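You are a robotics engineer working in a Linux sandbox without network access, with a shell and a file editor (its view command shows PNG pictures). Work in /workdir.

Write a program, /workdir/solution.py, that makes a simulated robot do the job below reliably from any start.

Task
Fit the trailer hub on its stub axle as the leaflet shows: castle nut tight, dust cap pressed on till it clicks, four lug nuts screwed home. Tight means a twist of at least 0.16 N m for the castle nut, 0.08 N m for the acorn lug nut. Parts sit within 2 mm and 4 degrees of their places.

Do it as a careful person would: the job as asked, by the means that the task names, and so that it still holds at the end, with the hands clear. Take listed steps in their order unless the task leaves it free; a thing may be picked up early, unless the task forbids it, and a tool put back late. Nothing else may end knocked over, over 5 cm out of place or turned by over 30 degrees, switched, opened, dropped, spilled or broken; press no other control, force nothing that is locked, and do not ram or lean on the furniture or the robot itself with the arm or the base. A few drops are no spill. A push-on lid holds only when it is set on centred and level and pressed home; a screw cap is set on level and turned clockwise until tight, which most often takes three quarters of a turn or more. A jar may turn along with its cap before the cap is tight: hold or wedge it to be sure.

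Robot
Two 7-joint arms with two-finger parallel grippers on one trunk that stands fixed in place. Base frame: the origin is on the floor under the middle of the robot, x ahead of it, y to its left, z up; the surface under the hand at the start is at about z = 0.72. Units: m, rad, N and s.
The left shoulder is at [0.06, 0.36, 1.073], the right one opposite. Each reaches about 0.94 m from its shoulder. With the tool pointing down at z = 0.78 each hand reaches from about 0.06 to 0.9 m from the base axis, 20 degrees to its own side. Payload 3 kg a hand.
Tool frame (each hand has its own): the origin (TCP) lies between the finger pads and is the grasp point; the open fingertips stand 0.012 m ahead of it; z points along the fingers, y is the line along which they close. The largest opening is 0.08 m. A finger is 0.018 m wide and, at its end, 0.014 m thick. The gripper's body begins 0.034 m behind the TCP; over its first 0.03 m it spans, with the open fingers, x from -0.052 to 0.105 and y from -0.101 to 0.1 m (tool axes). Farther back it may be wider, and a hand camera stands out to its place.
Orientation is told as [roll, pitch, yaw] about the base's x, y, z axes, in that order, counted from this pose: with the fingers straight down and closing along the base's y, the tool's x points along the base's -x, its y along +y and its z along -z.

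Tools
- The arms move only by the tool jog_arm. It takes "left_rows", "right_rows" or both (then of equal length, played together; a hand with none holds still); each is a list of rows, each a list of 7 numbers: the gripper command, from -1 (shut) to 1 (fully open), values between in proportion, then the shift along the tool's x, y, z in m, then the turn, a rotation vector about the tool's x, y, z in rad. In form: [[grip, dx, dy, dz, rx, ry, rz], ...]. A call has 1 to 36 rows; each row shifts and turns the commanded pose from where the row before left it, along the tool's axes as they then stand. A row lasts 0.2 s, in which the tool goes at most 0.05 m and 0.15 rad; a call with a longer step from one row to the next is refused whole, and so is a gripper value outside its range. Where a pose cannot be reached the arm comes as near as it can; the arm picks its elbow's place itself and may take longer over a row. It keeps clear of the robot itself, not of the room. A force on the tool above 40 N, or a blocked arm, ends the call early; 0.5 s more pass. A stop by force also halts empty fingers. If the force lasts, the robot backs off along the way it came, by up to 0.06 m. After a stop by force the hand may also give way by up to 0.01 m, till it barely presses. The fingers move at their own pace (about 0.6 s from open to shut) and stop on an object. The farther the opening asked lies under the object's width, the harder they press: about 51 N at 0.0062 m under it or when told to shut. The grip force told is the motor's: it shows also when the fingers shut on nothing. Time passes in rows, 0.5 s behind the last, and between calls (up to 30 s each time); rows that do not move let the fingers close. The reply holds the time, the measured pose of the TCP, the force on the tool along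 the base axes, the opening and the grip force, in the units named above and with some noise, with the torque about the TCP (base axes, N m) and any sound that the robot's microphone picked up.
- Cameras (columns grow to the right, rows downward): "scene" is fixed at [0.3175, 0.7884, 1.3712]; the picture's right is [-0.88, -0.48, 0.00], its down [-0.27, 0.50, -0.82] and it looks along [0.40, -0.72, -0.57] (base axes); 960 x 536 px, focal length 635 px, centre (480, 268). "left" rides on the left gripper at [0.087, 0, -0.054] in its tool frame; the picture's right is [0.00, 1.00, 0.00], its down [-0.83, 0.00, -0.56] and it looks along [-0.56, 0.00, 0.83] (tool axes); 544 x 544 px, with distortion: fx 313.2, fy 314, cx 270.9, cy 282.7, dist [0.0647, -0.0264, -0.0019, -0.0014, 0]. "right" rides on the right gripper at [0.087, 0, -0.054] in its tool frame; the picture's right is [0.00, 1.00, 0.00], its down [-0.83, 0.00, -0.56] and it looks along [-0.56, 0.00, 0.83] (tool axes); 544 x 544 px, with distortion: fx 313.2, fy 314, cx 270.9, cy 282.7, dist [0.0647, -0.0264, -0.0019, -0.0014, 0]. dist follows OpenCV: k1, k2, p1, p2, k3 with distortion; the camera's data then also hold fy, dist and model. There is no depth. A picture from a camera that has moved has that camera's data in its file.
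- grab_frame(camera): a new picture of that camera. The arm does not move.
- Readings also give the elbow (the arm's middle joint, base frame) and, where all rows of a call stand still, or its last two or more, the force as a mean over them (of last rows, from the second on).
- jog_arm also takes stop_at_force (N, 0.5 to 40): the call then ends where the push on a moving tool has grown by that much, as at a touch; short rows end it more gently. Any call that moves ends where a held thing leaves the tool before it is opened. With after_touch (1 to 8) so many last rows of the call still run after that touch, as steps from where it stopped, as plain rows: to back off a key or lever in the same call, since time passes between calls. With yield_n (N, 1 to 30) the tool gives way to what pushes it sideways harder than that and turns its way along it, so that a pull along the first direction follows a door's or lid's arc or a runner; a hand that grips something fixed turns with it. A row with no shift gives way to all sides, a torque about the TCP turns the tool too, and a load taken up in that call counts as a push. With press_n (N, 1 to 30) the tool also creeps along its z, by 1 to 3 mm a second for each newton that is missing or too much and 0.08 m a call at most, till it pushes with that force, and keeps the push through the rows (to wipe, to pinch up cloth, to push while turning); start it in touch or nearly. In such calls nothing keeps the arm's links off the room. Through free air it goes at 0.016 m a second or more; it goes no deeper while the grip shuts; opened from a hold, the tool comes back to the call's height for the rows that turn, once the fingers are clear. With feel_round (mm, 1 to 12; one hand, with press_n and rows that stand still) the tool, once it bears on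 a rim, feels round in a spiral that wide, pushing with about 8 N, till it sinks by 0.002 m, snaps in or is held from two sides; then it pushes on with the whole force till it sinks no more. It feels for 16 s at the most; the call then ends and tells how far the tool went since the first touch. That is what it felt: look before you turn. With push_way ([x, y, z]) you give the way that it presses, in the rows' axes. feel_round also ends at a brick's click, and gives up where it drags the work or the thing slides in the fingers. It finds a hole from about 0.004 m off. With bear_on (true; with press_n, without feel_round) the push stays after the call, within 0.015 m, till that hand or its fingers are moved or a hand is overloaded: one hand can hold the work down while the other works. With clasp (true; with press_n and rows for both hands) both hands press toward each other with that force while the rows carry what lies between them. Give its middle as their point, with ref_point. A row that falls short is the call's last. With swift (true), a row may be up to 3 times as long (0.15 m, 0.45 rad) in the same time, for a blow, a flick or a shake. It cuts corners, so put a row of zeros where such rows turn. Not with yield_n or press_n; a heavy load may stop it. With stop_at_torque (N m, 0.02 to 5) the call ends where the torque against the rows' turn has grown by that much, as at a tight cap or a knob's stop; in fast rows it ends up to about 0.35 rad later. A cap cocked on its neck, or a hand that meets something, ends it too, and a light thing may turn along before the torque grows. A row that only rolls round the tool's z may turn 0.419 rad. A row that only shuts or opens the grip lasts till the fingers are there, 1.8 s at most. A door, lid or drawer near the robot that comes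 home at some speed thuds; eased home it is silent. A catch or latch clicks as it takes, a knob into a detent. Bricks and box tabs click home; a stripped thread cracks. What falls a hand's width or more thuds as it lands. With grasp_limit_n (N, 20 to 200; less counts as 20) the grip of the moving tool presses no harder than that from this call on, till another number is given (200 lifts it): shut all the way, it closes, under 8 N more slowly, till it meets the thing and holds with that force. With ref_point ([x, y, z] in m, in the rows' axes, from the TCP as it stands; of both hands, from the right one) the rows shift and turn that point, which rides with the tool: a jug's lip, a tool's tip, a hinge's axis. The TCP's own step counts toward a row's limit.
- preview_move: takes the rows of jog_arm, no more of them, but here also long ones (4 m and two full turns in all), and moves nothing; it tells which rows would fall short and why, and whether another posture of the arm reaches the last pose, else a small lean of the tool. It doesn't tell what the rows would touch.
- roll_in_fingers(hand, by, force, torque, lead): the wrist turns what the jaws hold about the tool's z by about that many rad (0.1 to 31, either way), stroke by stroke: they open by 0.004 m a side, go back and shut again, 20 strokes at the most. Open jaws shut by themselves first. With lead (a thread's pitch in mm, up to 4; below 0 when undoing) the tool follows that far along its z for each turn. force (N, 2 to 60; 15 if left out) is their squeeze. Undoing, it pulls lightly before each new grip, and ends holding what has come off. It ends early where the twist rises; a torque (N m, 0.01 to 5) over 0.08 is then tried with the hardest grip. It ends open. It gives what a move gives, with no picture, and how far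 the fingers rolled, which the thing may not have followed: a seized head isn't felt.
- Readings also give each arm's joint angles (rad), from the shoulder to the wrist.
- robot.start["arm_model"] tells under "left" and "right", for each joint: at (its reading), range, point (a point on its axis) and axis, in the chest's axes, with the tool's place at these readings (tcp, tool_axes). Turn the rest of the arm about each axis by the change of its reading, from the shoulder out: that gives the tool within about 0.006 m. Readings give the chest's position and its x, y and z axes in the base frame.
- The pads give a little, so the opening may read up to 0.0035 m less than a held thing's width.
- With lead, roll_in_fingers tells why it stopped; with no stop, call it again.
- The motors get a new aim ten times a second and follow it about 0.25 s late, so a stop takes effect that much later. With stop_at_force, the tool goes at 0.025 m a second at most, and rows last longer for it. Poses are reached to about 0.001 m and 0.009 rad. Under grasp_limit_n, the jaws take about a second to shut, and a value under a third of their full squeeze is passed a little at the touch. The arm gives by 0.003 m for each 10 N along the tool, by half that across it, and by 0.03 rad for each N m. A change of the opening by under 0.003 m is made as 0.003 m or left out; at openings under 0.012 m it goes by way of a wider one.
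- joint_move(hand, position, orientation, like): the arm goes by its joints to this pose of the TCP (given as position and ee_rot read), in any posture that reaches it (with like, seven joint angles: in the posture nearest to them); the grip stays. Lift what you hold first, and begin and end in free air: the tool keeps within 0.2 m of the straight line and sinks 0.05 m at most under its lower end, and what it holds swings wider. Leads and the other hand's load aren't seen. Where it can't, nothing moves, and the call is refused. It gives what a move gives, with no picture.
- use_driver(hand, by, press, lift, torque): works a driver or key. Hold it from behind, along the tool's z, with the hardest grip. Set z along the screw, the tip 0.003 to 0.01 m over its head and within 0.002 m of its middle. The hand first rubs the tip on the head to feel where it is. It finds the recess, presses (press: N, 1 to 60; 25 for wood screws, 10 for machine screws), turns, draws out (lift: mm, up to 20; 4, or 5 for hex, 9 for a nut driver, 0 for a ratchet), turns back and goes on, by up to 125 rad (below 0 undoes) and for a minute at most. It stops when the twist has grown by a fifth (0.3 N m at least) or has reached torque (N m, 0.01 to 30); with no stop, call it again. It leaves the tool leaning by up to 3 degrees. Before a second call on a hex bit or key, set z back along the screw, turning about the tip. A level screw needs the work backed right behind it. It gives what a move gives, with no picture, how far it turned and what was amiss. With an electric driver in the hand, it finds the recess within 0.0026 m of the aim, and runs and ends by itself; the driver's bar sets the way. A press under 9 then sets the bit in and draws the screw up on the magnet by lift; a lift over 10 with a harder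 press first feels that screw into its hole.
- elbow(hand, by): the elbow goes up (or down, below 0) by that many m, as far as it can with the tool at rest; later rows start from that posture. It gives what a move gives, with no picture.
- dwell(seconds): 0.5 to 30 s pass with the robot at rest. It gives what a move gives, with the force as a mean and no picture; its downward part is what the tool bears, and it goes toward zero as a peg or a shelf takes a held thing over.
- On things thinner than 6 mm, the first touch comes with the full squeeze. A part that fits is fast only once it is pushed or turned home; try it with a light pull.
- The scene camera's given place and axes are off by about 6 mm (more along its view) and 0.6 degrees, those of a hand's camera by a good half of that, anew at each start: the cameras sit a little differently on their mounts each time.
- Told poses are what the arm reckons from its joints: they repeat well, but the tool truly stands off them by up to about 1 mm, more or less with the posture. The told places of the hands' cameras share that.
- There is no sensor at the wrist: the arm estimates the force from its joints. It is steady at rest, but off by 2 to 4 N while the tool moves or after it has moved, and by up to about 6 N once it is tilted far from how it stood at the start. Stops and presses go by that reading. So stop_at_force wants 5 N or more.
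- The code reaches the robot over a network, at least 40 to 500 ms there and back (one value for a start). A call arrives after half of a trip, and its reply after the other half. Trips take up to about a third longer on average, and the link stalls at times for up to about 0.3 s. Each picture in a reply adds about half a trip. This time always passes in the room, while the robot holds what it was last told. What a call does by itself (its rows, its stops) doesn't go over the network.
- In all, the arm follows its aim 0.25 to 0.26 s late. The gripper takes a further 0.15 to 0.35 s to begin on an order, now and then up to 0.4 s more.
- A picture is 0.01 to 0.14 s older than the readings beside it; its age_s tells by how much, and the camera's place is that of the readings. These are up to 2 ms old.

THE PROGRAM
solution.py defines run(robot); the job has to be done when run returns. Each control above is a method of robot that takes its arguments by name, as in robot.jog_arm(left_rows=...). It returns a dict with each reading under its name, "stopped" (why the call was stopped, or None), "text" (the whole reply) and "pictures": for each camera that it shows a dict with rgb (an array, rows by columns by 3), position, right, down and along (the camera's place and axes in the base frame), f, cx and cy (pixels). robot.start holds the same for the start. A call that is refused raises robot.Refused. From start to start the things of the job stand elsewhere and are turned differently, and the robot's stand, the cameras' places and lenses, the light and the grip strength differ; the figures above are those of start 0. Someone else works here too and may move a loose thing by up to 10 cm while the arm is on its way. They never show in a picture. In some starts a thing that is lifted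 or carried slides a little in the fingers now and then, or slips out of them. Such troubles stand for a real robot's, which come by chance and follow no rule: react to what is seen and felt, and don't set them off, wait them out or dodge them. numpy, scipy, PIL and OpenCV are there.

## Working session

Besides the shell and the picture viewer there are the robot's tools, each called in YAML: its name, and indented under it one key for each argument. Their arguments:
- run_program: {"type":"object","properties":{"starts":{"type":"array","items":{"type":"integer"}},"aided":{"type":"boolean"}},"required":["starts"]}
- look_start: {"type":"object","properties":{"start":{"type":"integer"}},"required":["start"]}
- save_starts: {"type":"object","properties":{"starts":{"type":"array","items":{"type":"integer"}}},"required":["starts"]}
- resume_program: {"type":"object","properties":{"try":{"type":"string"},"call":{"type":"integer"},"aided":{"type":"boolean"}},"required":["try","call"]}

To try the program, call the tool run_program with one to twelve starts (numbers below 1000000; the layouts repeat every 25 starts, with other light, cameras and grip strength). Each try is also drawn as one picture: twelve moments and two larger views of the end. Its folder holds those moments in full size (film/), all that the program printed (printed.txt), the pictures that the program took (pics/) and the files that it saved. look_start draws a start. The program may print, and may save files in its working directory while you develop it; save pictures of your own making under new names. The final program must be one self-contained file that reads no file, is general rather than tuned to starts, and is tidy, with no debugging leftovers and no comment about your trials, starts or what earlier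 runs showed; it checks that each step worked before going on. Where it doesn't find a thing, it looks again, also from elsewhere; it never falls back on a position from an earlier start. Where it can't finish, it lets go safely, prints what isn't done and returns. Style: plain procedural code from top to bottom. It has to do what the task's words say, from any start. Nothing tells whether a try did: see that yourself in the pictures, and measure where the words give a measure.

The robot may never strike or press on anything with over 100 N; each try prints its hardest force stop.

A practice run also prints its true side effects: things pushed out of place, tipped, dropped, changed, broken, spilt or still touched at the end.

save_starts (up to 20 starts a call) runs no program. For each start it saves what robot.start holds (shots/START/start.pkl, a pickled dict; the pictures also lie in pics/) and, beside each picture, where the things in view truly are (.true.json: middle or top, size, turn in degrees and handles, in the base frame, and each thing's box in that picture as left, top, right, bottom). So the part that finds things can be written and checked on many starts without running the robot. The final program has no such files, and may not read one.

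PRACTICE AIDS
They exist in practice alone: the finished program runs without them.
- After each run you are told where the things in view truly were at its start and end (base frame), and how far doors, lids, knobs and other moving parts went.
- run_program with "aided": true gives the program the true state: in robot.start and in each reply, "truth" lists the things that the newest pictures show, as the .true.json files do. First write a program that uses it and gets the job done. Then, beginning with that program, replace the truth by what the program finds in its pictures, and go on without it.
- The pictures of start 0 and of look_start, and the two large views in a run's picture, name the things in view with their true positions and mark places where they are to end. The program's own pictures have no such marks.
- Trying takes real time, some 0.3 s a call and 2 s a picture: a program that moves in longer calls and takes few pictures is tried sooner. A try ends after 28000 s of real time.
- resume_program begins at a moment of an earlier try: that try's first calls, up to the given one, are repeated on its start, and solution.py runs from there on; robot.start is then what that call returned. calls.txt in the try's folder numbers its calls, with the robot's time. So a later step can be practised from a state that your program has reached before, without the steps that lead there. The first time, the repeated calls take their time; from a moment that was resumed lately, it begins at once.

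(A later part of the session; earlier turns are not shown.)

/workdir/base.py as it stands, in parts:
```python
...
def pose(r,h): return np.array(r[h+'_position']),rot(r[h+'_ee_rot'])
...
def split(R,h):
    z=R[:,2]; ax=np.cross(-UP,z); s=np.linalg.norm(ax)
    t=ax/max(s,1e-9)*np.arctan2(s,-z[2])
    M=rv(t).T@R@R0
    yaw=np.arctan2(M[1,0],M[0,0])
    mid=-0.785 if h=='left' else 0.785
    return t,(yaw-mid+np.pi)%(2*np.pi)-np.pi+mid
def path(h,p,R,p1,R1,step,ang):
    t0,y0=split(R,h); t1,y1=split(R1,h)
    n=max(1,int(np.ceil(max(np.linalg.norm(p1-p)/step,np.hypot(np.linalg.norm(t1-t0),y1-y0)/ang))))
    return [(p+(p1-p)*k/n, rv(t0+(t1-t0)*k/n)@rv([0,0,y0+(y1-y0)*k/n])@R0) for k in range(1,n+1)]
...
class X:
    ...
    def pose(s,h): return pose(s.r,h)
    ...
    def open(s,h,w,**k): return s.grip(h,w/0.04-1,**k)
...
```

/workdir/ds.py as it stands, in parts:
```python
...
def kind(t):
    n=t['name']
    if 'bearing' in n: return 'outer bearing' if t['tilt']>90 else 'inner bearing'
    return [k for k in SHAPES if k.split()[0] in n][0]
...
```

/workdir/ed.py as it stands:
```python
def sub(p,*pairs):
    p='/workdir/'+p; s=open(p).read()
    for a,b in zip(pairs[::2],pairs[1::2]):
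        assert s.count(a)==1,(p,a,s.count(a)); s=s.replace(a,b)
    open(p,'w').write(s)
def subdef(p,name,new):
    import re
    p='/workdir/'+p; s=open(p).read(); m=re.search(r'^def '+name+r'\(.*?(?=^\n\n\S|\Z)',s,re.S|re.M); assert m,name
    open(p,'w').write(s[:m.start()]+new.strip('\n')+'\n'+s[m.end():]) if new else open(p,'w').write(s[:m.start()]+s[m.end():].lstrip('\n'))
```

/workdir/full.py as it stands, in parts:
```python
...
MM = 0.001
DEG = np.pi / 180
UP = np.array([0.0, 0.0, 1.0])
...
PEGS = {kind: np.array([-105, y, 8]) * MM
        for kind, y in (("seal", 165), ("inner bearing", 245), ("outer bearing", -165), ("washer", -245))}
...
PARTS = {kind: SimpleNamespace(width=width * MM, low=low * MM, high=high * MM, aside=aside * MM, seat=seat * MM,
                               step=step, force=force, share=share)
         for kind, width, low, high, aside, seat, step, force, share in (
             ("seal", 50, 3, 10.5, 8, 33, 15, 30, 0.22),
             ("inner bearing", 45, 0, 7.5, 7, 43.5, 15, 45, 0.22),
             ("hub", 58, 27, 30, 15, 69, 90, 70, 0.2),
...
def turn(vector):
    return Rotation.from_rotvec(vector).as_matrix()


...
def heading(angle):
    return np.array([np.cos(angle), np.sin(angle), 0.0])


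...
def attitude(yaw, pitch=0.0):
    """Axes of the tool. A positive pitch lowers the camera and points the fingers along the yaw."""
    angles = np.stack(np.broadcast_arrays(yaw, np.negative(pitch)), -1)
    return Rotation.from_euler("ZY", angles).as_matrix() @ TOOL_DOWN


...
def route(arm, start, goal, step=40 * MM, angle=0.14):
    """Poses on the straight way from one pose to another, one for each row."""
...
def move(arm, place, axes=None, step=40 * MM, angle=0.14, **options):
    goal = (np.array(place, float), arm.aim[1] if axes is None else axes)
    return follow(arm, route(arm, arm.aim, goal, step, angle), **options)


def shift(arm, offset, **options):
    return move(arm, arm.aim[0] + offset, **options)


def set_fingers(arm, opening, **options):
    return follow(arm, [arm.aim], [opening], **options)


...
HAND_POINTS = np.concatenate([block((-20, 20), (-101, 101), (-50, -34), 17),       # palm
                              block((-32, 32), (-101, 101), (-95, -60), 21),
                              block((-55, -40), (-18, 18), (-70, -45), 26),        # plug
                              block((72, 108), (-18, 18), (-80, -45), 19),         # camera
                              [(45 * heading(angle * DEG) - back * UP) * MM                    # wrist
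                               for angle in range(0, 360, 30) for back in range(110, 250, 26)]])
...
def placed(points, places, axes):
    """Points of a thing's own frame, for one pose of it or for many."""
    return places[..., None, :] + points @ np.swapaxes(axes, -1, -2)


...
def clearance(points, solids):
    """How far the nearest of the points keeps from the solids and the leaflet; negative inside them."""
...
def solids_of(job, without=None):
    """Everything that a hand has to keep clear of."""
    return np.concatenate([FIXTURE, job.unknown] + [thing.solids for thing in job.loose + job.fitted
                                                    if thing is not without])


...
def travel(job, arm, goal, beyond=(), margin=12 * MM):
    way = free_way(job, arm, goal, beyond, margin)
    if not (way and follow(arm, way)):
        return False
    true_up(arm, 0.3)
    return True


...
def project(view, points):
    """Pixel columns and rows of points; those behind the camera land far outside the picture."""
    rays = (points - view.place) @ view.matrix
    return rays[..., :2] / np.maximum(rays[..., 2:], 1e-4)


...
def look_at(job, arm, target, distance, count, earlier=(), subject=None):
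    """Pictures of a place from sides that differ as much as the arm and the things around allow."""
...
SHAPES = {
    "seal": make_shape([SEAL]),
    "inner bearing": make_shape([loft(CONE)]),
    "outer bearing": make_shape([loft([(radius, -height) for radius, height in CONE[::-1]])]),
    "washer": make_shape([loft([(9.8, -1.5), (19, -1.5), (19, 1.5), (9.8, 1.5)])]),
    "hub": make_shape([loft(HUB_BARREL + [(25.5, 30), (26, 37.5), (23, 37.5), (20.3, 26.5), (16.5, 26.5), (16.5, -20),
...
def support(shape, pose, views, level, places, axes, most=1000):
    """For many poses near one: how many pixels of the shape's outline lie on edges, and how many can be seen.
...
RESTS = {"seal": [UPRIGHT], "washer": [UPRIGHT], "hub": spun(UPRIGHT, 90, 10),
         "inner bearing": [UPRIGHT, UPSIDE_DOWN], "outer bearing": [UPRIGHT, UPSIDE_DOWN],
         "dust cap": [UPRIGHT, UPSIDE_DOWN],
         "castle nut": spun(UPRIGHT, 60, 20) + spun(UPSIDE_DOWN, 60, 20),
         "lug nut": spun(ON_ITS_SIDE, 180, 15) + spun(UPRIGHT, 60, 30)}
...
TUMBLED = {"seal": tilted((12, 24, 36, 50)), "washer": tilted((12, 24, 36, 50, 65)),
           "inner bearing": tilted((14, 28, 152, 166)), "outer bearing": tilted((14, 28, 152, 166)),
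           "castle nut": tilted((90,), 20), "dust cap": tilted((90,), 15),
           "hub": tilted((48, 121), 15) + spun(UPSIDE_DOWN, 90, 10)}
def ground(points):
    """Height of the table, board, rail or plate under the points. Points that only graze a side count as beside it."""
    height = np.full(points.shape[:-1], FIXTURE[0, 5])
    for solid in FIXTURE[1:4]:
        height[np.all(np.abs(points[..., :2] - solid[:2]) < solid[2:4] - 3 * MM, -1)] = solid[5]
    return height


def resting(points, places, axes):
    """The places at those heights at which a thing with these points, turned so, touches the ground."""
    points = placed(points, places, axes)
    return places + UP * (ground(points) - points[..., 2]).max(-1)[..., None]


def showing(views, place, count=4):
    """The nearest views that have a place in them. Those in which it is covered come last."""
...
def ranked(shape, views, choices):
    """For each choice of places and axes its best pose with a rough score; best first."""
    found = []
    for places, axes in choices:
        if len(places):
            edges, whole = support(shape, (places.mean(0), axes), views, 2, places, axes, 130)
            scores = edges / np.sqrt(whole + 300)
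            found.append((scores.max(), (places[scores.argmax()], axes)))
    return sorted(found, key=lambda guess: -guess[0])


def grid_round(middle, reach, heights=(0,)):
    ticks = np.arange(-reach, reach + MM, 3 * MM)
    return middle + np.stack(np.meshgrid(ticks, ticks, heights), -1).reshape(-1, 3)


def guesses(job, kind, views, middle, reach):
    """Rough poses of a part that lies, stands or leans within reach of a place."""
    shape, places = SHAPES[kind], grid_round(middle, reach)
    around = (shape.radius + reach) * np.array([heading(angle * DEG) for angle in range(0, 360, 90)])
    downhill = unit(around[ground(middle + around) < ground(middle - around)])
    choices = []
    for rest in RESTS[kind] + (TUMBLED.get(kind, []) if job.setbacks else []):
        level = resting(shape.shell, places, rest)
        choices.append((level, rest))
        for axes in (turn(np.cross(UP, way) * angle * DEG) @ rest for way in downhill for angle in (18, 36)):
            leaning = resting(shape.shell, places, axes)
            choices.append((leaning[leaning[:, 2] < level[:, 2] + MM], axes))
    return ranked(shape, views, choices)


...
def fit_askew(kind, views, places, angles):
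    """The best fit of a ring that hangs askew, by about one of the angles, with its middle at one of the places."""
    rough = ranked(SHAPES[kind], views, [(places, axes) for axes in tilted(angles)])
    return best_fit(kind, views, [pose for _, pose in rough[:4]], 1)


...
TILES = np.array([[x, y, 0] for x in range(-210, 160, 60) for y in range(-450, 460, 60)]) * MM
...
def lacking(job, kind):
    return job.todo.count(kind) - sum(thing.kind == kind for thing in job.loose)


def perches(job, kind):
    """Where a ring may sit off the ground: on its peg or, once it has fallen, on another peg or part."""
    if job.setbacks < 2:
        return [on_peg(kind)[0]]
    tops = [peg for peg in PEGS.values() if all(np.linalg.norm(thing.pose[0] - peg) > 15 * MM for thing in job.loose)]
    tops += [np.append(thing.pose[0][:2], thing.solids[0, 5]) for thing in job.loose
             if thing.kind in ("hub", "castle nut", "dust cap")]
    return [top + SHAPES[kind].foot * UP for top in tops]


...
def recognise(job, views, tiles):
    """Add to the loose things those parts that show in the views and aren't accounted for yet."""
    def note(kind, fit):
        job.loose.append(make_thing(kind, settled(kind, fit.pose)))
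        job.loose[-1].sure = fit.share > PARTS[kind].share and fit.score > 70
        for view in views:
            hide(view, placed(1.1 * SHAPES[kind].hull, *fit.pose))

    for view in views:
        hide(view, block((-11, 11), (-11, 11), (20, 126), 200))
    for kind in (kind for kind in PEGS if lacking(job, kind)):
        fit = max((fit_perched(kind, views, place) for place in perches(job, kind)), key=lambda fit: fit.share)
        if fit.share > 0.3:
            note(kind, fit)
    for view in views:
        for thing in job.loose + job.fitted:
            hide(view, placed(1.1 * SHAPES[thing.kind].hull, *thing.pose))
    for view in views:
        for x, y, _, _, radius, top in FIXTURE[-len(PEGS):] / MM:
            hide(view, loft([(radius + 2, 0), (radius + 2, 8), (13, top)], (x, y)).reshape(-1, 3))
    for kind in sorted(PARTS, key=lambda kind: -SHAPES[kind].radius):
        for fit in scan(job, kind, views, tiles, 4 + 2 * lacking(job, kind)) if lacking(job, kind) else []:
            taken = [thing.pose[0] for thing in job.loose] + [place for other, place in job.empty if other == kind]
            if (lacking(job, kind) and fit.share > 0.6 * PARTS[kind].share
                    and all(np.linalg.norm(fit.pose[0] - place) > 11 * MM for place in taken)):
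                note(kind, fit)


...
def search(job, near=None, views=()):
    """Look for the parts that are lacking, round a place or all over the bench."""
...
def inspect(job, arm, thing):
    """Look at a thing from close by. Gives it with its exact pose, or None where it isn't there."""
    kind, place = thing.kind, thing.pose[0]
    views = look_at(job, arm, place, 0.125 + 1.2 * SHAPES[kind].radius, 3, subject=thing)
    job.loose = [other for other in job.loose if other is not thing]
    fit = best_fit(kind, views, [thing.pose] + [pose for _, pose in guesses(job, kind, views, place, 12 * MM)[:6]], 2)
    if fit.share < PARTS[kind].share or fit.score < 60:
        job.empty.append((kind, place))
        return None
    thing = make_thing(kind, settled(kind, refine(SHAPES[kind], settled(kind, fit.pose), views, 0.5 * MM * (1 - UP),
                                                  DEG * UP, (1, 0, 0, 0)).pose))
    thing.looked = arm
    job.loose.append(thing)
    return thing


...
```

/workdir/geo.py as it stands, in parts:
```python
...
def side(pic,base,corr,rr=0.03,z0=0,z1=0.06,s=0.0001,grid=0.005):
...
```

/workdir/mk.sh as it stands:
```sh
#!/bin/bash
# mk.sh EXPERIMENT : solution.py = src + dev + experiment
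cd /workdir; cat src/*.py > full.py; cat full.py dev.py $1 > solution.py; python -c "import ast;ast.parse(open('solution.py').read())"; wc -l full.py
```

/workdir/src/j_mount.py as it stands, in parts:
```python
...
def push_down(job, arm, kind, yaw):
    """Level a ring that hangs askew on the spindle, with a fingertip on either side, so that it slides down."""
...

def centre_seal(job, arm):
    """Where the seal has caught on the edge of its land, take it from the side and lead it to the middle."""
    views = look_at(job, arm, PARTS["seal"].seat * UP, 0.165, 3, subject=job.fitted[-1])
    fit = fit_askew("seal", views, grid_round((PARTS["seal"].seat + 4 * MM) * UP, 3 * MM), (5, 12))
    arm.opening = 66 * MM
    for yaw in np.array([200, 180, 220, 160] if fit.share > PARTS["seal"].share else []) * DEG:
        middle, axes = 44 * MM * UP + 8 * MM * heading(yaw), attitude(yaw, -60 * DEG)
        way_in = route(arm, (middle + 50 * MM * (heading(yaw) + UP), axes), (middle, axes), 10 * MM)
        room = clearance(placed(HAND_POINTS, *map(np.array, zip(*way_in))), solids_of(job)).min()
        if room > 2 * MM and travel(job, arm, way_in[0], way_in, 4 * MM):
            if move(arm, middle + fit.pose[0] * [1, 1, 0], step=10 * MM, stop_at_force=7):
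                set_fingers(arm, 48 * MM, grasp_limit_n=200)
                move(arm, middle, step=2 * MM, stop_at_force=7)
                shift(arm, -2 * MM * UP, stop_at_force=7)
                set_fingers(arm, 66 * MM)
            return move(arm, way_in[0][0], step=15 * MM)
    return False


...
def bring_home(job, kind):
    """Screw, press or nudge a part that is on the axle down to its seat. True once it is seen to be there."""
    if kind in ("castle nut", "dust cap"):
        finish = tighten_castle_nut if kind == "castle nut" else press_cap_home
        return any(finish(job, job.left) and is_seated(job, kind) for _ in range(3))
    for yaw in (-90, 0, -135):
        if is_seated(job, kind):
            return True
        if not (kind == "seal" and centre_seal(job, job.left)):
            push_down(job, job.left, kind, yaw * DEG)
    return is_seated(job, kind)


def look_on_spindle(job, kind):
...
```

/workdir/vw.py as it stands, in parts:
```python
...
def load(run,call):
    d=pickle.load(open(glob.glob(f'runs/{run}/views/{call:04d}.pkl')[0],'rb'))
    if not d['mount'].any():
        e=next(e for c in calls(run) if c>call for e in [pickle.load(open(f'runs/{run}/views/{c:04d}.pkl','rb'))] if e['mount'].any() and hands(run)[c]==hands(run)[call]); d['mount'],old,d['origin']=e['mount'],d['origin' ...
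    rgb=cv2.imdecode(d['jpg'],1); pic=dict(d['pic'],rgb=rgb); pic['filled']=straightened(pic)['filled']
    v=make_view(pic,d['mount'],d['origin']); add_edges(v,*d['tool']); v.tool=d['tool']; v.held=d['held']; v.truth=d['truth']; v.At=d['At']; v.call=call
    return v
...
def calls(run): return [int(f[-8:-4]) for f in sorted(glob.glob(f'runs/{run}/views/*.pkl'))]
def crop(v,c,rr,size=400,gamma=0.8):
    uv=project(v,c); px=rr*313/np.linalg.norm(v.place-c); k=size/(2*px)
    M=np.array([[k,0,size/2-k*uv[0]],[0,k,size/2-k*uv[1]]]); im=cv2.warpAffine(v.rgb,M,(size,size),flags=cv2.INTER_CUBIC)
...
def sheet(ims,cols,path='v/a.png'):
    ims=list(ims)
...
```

resume_program:
  try: "036_start162"
  call: 617
  aided: true

```text
start 162: the program ran to its end; ended at 1111 s after 82 calls; force stops 0; side effects: none; picture: runs/042_start162/film.png
truly, at the start (base frame, m): grease seal middle [0.66, 0.285, 0.743], turned -90.0 degrees; taper bearing middle [0.66, 0.365, 0.747], turned -90.0 degrees; taper bearing middle [0.66, -0.045, 0.747], turned -90.0 degrees; alloy trailer hub middle [0.752, 0.419, 0.77], turned 91.0 degrees; spindle washer middle [0.66, -0.125, 0.741], turned -90.0 degrees; castle nut middle [0.79, -0.052, 0.739], turned -21.0 degrees; dust cap middle [0.603, -0.239, 0.747], turned 106.0 degrees; acorn lug nut middle [0.675, 0.006, 0.742], turned 167.0 degrees; acorn lug nut middle [0.723, -0.064, 0.742], turned -178.0 degrees; acorn lug nut middle [0.603, 0.059, 0.742], turned 125.0 degrees; acorn lug nut middle [0.778, -0.288, 0.731], turned 78.0 degrees; stub axle middle [0.765, 0.12, 0.795], turned -90.0 degrees
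truly, at the end (base frame, m): taper bearing middle [0.765, 0.12, 0.835], turned 21.0 degrees; alloy trailer hub middle [0.765, 0.12, 0.801], turned 89.0 degrees; spindle washer middle [0.765, 0.121, 0.843], turned -153.0 degrees; castle nut middle [0.765, 0.12, 0.853], turned 0.0 degrees; dust cap middle [0.602, -0.24, 0.747], turned 105.0 degrees; acorn lug nut middle [0.675, 0.006, 0.742], turned 167.0 degrees; acorn lug nut middle [0.719, -0.068, 0.742], turned -167.0 degrees; acorn lug nut middle [0.603, 0.059, 0.742], turned 125.0 degrees; acorn lug nut middle [0.778, -0.288, 0.731], turned 78.0 degrees; stub axle middle [0.765, 0.12, 0.795], turned -90.0 degrees; trailer hub board middle [0.755, 0.12, 0.734], turned -90.0 degrees; trailer hub leaflet middle [1.06, 0.202, 0.853], turned -85.0 degrees
castle 1110 ok; True
```

```bash
cd /workdir; cp exp/main.py exp/cur.py; echo "MAX_SEARCHES=7; LIMIT=7000" >> exp/cur.py; ./mk.sh exp/cur.py; du -sh runs; df -h /workdir | tail -1
```

```text
1785 full.py
5.2G	runs
/dev/vda        252G  6.8G   75G   9% /
```

run_program:
  starts: [176,178,182,184,186,190,192,194]
  aided: true

```text
start 176: the program ran to its end; ended at 1106 s after 714 calls; force stops 0; side effects: none; picture: runs/043_start176/film.png
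truly, at the start (base frame, m): grease seal middle [0.66, 0.185, 0.743], turned -90.0 degrees; taper bearing middle [0.66, 0.265, 0.747], turned -90.0 degrees; taper bearing middle [0.66, -0.145, 0.747], turned -90.0 degrees; alloy trailer hub middle [0.855, 0.219, 0.77], turned 17.0 degrees; spindle washer middle [0.66, -0.225, 0.741], turned -90.0 degrees; castle nut middle [0.578, -0.349, 0.734], turned -49.0 degrees; dust cap middle [0.785, -0.283, 0.75], turned -105.0 degrees; acorn lug nut middle [0.56, 0.017, 0.73], turned -164.0 degrees; acorn lug nut middle [0.609, -0.21, 0.742], turned -30.0 degrees; acorn lug nut middle [0.592, -0.121, 0.742], turned 0.0 degrees; acorn lug nut middle [0.898, -0.229, 0.742], turned 91.0 degrees; stub axle middle [0.765, 0.02, 0.795], turned -90.0 degrees; trailer hub board middle [0.755, 0.02, 0.734], turned -90.0 degrees
truly, at the end (base frame, m): taper bearing middle [0.765, 0.02, 0.835], turned 0.0 degrees; alloy trailer hub middle [0.765, 0.02, 0.801], turned -1.0 degrees; spindle washer middle [0.765, 0.02, 0.844], turned 1.0 degrees; castle nut middle [0.578, -0.349, 0.734], turned -50.0 degrees; dust cap middle [0.785, -0.283, 0.75], turned -105.0 degrees; acorn lug nut middle [0.56, 0.017, 0.73], turned -164.0 degrees; acorn lug nut middle [0.592, -0.121, 0.742], turned 0.0 degrees; acorn lug nut middle [0.898, -0.229, 0.742], turned 91.0 degrees
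seal 345 ok; inner 455 ok; hub 503 ok; outer 545 ok; washer 640 ok; castle 1097 FAILED; Not done: castle nut, dust cap, lug nut, lug nut, lug nut, lug nut
calls 714 clock 1105.6 real 1174

start 178: the program ran to its end; ended at 1717 s after 942 calls; force stops 0; side effects: none; picture: runs/043_start178/film.png
truly, at the start (base frame, m): grease seal middle [0.71, 0.285, 0.743], turned -90.0 degrees; taper bearing middle [0.71, 0.365, 0.747], turned -90.0 degrees; taper bearing middle [0.71, -0.045, 0.747], turned -90.0 degrees; alloy trailer hub middle [0.82, 0.289, 0.77], turned -51.0 degrees; spindle washer middle [0.71, -0.125, 0.741], turned -90.0 degrees; castle nut middle [0.641, 0.038, 0.739], turned -123.0 degrees; dust cap middle [0.624, -0.208, 0.747], turned 4.0 degrees; acorn lug nut middle [0.694, 0.111, 0.742], turned 12.0 degrees; acorn lug nut middle [0.907, -0.123, 0.742], turned -75.0 degrees; acorn lug nut middle [0.653, -0.031, 0.742], turned -113.0 degrees; acorn lug nut middle [0.77, -0.229, 0.742], turned 106.0 degrees
truly, at the end (base frame, m): alloy trailer hub middle [0.815, 0.118, 0.801], turned 88.0 degrees; dust cap middle [0.815, 0.118, 0.85], turned 88.0 degrees; acorn lug nut middle [0.78, 0.155, 0.81], turned 44.0 degrees; acorn lug nut middle [0.778, 0.084, 0.81], turned 134.0 degrees; acorn lug nut middle [0.85, 0.081, 0.81], turned -137.0 degrees; acorn lug nut middle [0.852, 0.153, 0.81], turned -49.0 degrees
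seal 307 ok; inner 341 ok; hub 384 ok; outer 424 ok; washer 466 ok; castle 607 ok; dust 661 ok; The hub is fitted.
calls 942 clock 1717.3 real 3148

start 182: the program ran to its end; ended at 1241 s after 766 calls; force stops 0; side effects: none; picture: runs/043_start182/film.png
truly, at the start (base frame, m): grease seal middle [0.66, 0.285, 0.743], turned -90.0 degrees; taper bearing middle [0.66, 0.365, 0.747], turned -90.0 degrees; taper bearing middle [0.66, -0.045, 0.747], turned -90.0 degrees; alloy trailer hub middle [0.832, 0.388, 0.77], turned 69.0 degrees; spindle washer middle [0.66, -0.125, 0.741], turned -90.0 degrees; castle nut middle [0.787, -0.262, 0.727], turned -111.0 degrees; dust cap middle [0.671, -0.208, 0.75], turned -87.0 degrees; acorn lug nut middle [0.827, -0.196, 0.742], turned -110.0 degrees; acorn lug nut middle [0.599, -0.119, 0.742], turned 90.0 degrees; acorn lug nut middle [0.72, 0.237, 0.742], turned -50.0 degrees; acorn lug nut middle [0.715, 0.005, 0.742], turned -27.0 degrees; stub axle middle [0.765, 0.12, 0.795], turned -90.0 degrees; trailer hub board middle [0.755, 0.12, 0.734], turned -90.0 degrees
truly, at the end (base frame, m): grease seal middle [0.765, 0.12, 0.765], turned -2.0 degrees; taper bearing middle [0.765, 0.12, 0.776], turned -38.0 degrees; taper bearing middle [0.765, 0.12, 0.79], turned 127.0 degrees; alloy trailer hub middle [0.832, 0.388, 0.77], turned 69.0 degrees; spindle washer middle [0.66, -0.125, 0.741], turned -90.0 degrees; castle nut middle [0.787, -0.262, 0.727], turned -111.0 degrees; dust cap middle [0.671, -0.208, 0.75], turned -87.0 degrees; acorn lug nut middle [0.827, -0.196, 0.742], turned -110.0 degrees; acorn lug nut middle [0.599, -0.119, 0.742], turned 90.0 degrees; acorn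 lug nut middle [0.72, 0.237, 0.742], turned -50.0 degrees; acorn lug nut middle [0.715, 0.005, 0.742], turned -27.0 degrees
seal 189 ok; inner 1206 FAILED; Not done: inner bearing, hub, outer bearing, washer, castle nut, dust cap, lug nut, lug nut, lug nut, lug nut
calls 766 clock 1241.4 real 1378

start 184: the program ran to its end; ended at 2268 s after 1202 calls; force stops 0; side effects: none; picture: runs/043_start184/film.png
truly, at the start (base frame, m): grease seal middle [0.66, 0.185, 0.743], turned -90.0 degrees; taper bearing middle [0.66, 0.265, 0.747], turned -90.0 degrees; taper bearing middle [0.66, -0.145, 0.747], turned -90.0 degrees; alloy trailer hub middle [0.779, 0.177, 0.77], turned 84.0 degrees; spindle washer middle [0.66, -0.225, 0.741], turned -90.0 degrees; castle nut middle [0.598, -0.182, 0.739], turned -47.0 degrees; dust cap middle [0.606, -0.307, 0.75], turned -105.0 degrees; acorn lug nut middle [0.82, -0.116, 0.742], turned -101.0 degrees; acorn lug nut middle [0.71, -0.108, 0.742], turned -168.0 degrees; acorn lug nut middle [0.852, -0.314, 0.742], turned 31.0 degrees; acorn lug nut middle [0.858, -0.209, 0.742], turned -54.0 degrees
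truly, at the end (base frame, m): alloy trailer hub middle [0.764, 0.018, 0.801], turned -91.0 degrees; dust cap middle [0.764, 0.018, 0.85], turned 9.0 degrees; acorn lug nut middle [0.729, 0.055, 0.81], turned 42.0 degrees; acorn lug nut middle [0.727, -0.017, 0.81], turned 135.0 degrees; acorn lug nut middle [0.799, -0.019, 0.81], turned -137.0 degrees; acorn lug nut middle [0.801, 0.053, 0.81], turned -47.0 degrees
seal 232 ok; inner 329 ok; hub 377 ok; outer 418 ok; washer 573 ok; castle 722 ok; dust 863 ok; The hub is fitted.
calls 1202 clock 2267.6 real 4132

start 186: the program ran to its end; ended at 1843 s after 964 calls; force stops 0; side effects: none; picture: runs/043_start186/film.png
truly, at the start (base frame, m): grease seal middle [0.66, 0.185, 0.743], turned -90.0 degrees; taper bearing middle [0.66, 0.265, 0.747], turned -90.0 degrees; taper bearing middle [0.66, -0.145, 0.747], turned -90.0 degrees; alloy trailer hub middle [0.792, 0.184, 0.77], turned -177.0 degrees; spindle washer middle [0.66, -0.225, 0.741], turned -90.0 degrees; castle nut middle [0.763, -0.302, 0.739], turned -151.0 degrees; dust cap middle [0.621, -0.068, 0.75], turned -112.0 degrees; acorn lug nut middle [0.725, -0.104, 0.742], turned 42.0 degrees; acorn lug nut middle [0.611, -0.324, 0.742], turned -137.0 degrees; acorn lug nut middle [0.828, -0.281, 0.742], turned 8.0 degrees; acorn lug nut middle [0.895, -0.172, 0.742], turned 107.0 degrees; stub axle middle [0.765, 0.02, 0.795], turned -90.0 degrees; trailer hub board middle [0.755, 0.02, 0.734], turned -90.0 degrees
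truly, at the end (base frame, m): alloy trailer hub middle [0.764, 0.019, 0.801], turned -1.0 degrees; dust cap middle [0.764, 0.019, 0.85], turned 71.0 degrees; acorn lug nut middle [0.728, -0.017, 0.81], turned 134.0 degrees; acorn lug nut middle [0.799, -0.018, 0.81], turned -142.0 degrees; acorn lug nut middle [0.8, 0.054, 0.81], turned -46.0 degrees; acorn lug nut middle [0.728, 0.055, 0.81], turned -16.0 degrees
seal 195 ok; inner 238 ok; hub 284 ok; outer 324 ok; washer 415 ok; castle 601 ok; dust 653 ok; The hub is fitted.
calls 964 clock 1842.5 real 3185

start 190: the program ran to its end; ended at 1975 s after 1040 calls; force stops 0; side effects: none; picture: runs/043_start190/film.png
truly, at the start (base frame, m): grease seal middle [0.66, 0.285, 0.743], turned -90.0 degrees; taper bearing middle [0.66, 0.365, 0.747], turned -90.0 degrees; taper bearing middle [0.66, -0.045, 0.747], turned -90.0 degrees; alloy trailer hub middle [0.854, 0.33, 0.77], turned -11.0 degrees; spindle washer middle [0.66, -0.125, 0.741], turned -90.0 degrees; castle nut middle [0.609, -0.263, 0.733], turned 103.0 degrees; dust cap middle [0.627, 0.095, 0.75], turned 13.0 degrees; acorn lug nut middle [0.621, 0.172, 0.742], turned -90.0 degrees; acorn lug nut middle [0.768, -0.159, 0.742], turned 88.0 degrees; acorn lug nut middle [0.592, -0.137, 0.742], turned 136.0 degrees; acorn lug nut middle [0.622, -0.212, 0.742], turned 7.0 degrees; stub axle middle [0.765, 0.12, 0.795], turned -90.0 degrees; trailer hub board middle [0.755, 0.12, 0.734], turned -90.0 degrees
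truly, at the end (base frame, m): alloy trailer hub middle [0.765, 0.118, 0.801], turned 89.0 degrees; dust cap middle [0.765, 0.118, 0.85], turned 107.0 degrees; acorn lug nut middle [0.728, 0.083, 0.81], turned 134.0 degrees; acorn lug nut middle [0.801, 0.153, 0.81], turned -47.0 degrees; acorn lug nut middle [0.729, 0.155, 0.81], turned 43.0 degrees
seal 221 ok; inner 293 ok; hub 343 ok; outer 386 ok; washer 480 ok; castle 734 ok; dust 834 ok; The hub is fitted.
calls 1040 clock 1974.6 real 3604

start 192: the program ran to its end; ended at 2090 s after 1008 calls; force stops 0; side effects: none; picture: runs/043_start192/film.png
truly, at the start (base frame, m): grease seal middle [0.66, 0.335, 0.743], turned -90.0 degrees; taper bearing middle [0.66, 0.415, 0.747], turned -90.0 degrees; taper bearing middle [0.66, 0.005, 0.747], turned -90.0 degrees; alloy trailer hub middle [0.835, 0.41, 0.77], turned 73.0 degrees; spindle washer middle [0.66, -0.075, 0.741], turned -90.0 degrees; castle nut middle [0.82, -0.095, 0.739], turned 91.0 degrees; dust cap middle [0.605, 0.162, 0.75], turned -24.0 degrees; acorn lug nut middle [0.641, 0.082, 0.742], turned 176.0 degrees; acorn lug nut middle [0.744, -0.212, 0.731], turned -41.0 degrees; acorn lug nut middle [0.872, -0.119, 0.742], turned -151.0 degrees; acorn lug nut middle [0.88, 0.204, 0.742], turned -27.0 degrees; stub axle middle [0.765, 0.17, 0.795], turned -90.0 degrees; trailer hub board middle [0.755, 0.17, 0.734], turned -90.0 degrees
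truly, at the end (base frame, m): alloy trailer hub middle [0.765, 0.167, 0.801], turned 178.0 degrees; dust cap middle [0.765, 0.167, 0.85], turned 110.0 degrees; acorn lug nut middle [0.799, 0.13, 0.81], turned -137.0 degrees; acorn lug nut middle [0.73, 0.204, 0.81], turned 43.0 degrees; acorn lug nut middle [0.802, 0.202, 0.81], turned -47.0 degrees; acorn lug nut middle [0.728, 0.133, 0.81], turned 120.0 degrees
seal 347 ok; inner 394 ok; hub 446 ok; outer 525 ok; washer 572 ok; castle 774 ok; dust 833 ok; The hub is fitted.
calls 1008 clock 2089.8 real 3534

start 194: the program ran to its end; ended at 2239 s after 1101 calls; force stops 0; side effects: none; picture: runs/043_start194/film.png
truly, at the start (base frame, m): grease seal middle [0.66, 0.285, 0.743], turned -90.0 degrees; taper bearing middle [0.66, 0.365, 0.747], turned -90.0 degrees; taper bearing middle [0.66, -0.045, 0.747], turned -90.0 degrees; alloy trailer hub middle [0.782, 0.305, 0.77], turned -4.0 degrees; spindle washer middle [0.66, -0.125, 0.741], turned -90.0 degrees; castle nut middle [0.575, -0.065, 0.735], turned -69.0 degrees; dust cap middle [0.835, -0.254, 0.747], turned 42.0 degrees; acorn lug nut middle [0.818, -0.086, 0.742], turned -172.0 degrees; acorn lug nut middle [0.602, 0.094, 0.742], turned 112.0 degrees; acorn lug nut middle [0.588, -0.183, 0.742], turned 1.0 degrees; acorn lug nut middle [0.754, -0.26, 0.731], turned 125.0 degrees; stub axle middle [0.765, 0.12, 0.795], turned -90.0 degrees; trailer hub board middle [0.755, 0.12, 0.734], turned -90.0 degrees
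truly, at the end (base frame, m): alloy trailer hub middle [0.764, 0.118, 0.801], turned 89.0 degrees; dust cap middle [0.764, 0.118, 0.85], turned -115.0 degrees; acorn lug nut middle [0.801, 0.153, 0.81], turned -47.0 degrees; acorn lug nut middle [0.799, 0.081, 0.81], turned -137.0 degrees; acorn lug nut middle [0.728, 0.082, 0.81], turned 135.0 degrees; acorn lug nut middle [0.729, 0.154, 0.81], turned 25.0 degrees
seal 309 ok; inner 358 ok; hub 409 ok; outer 516 ok; washer 566 ok; castle 723 ok; dust 835 ok; The hub is fitted.
calls 1101 clock 2238.4 real 3887
```

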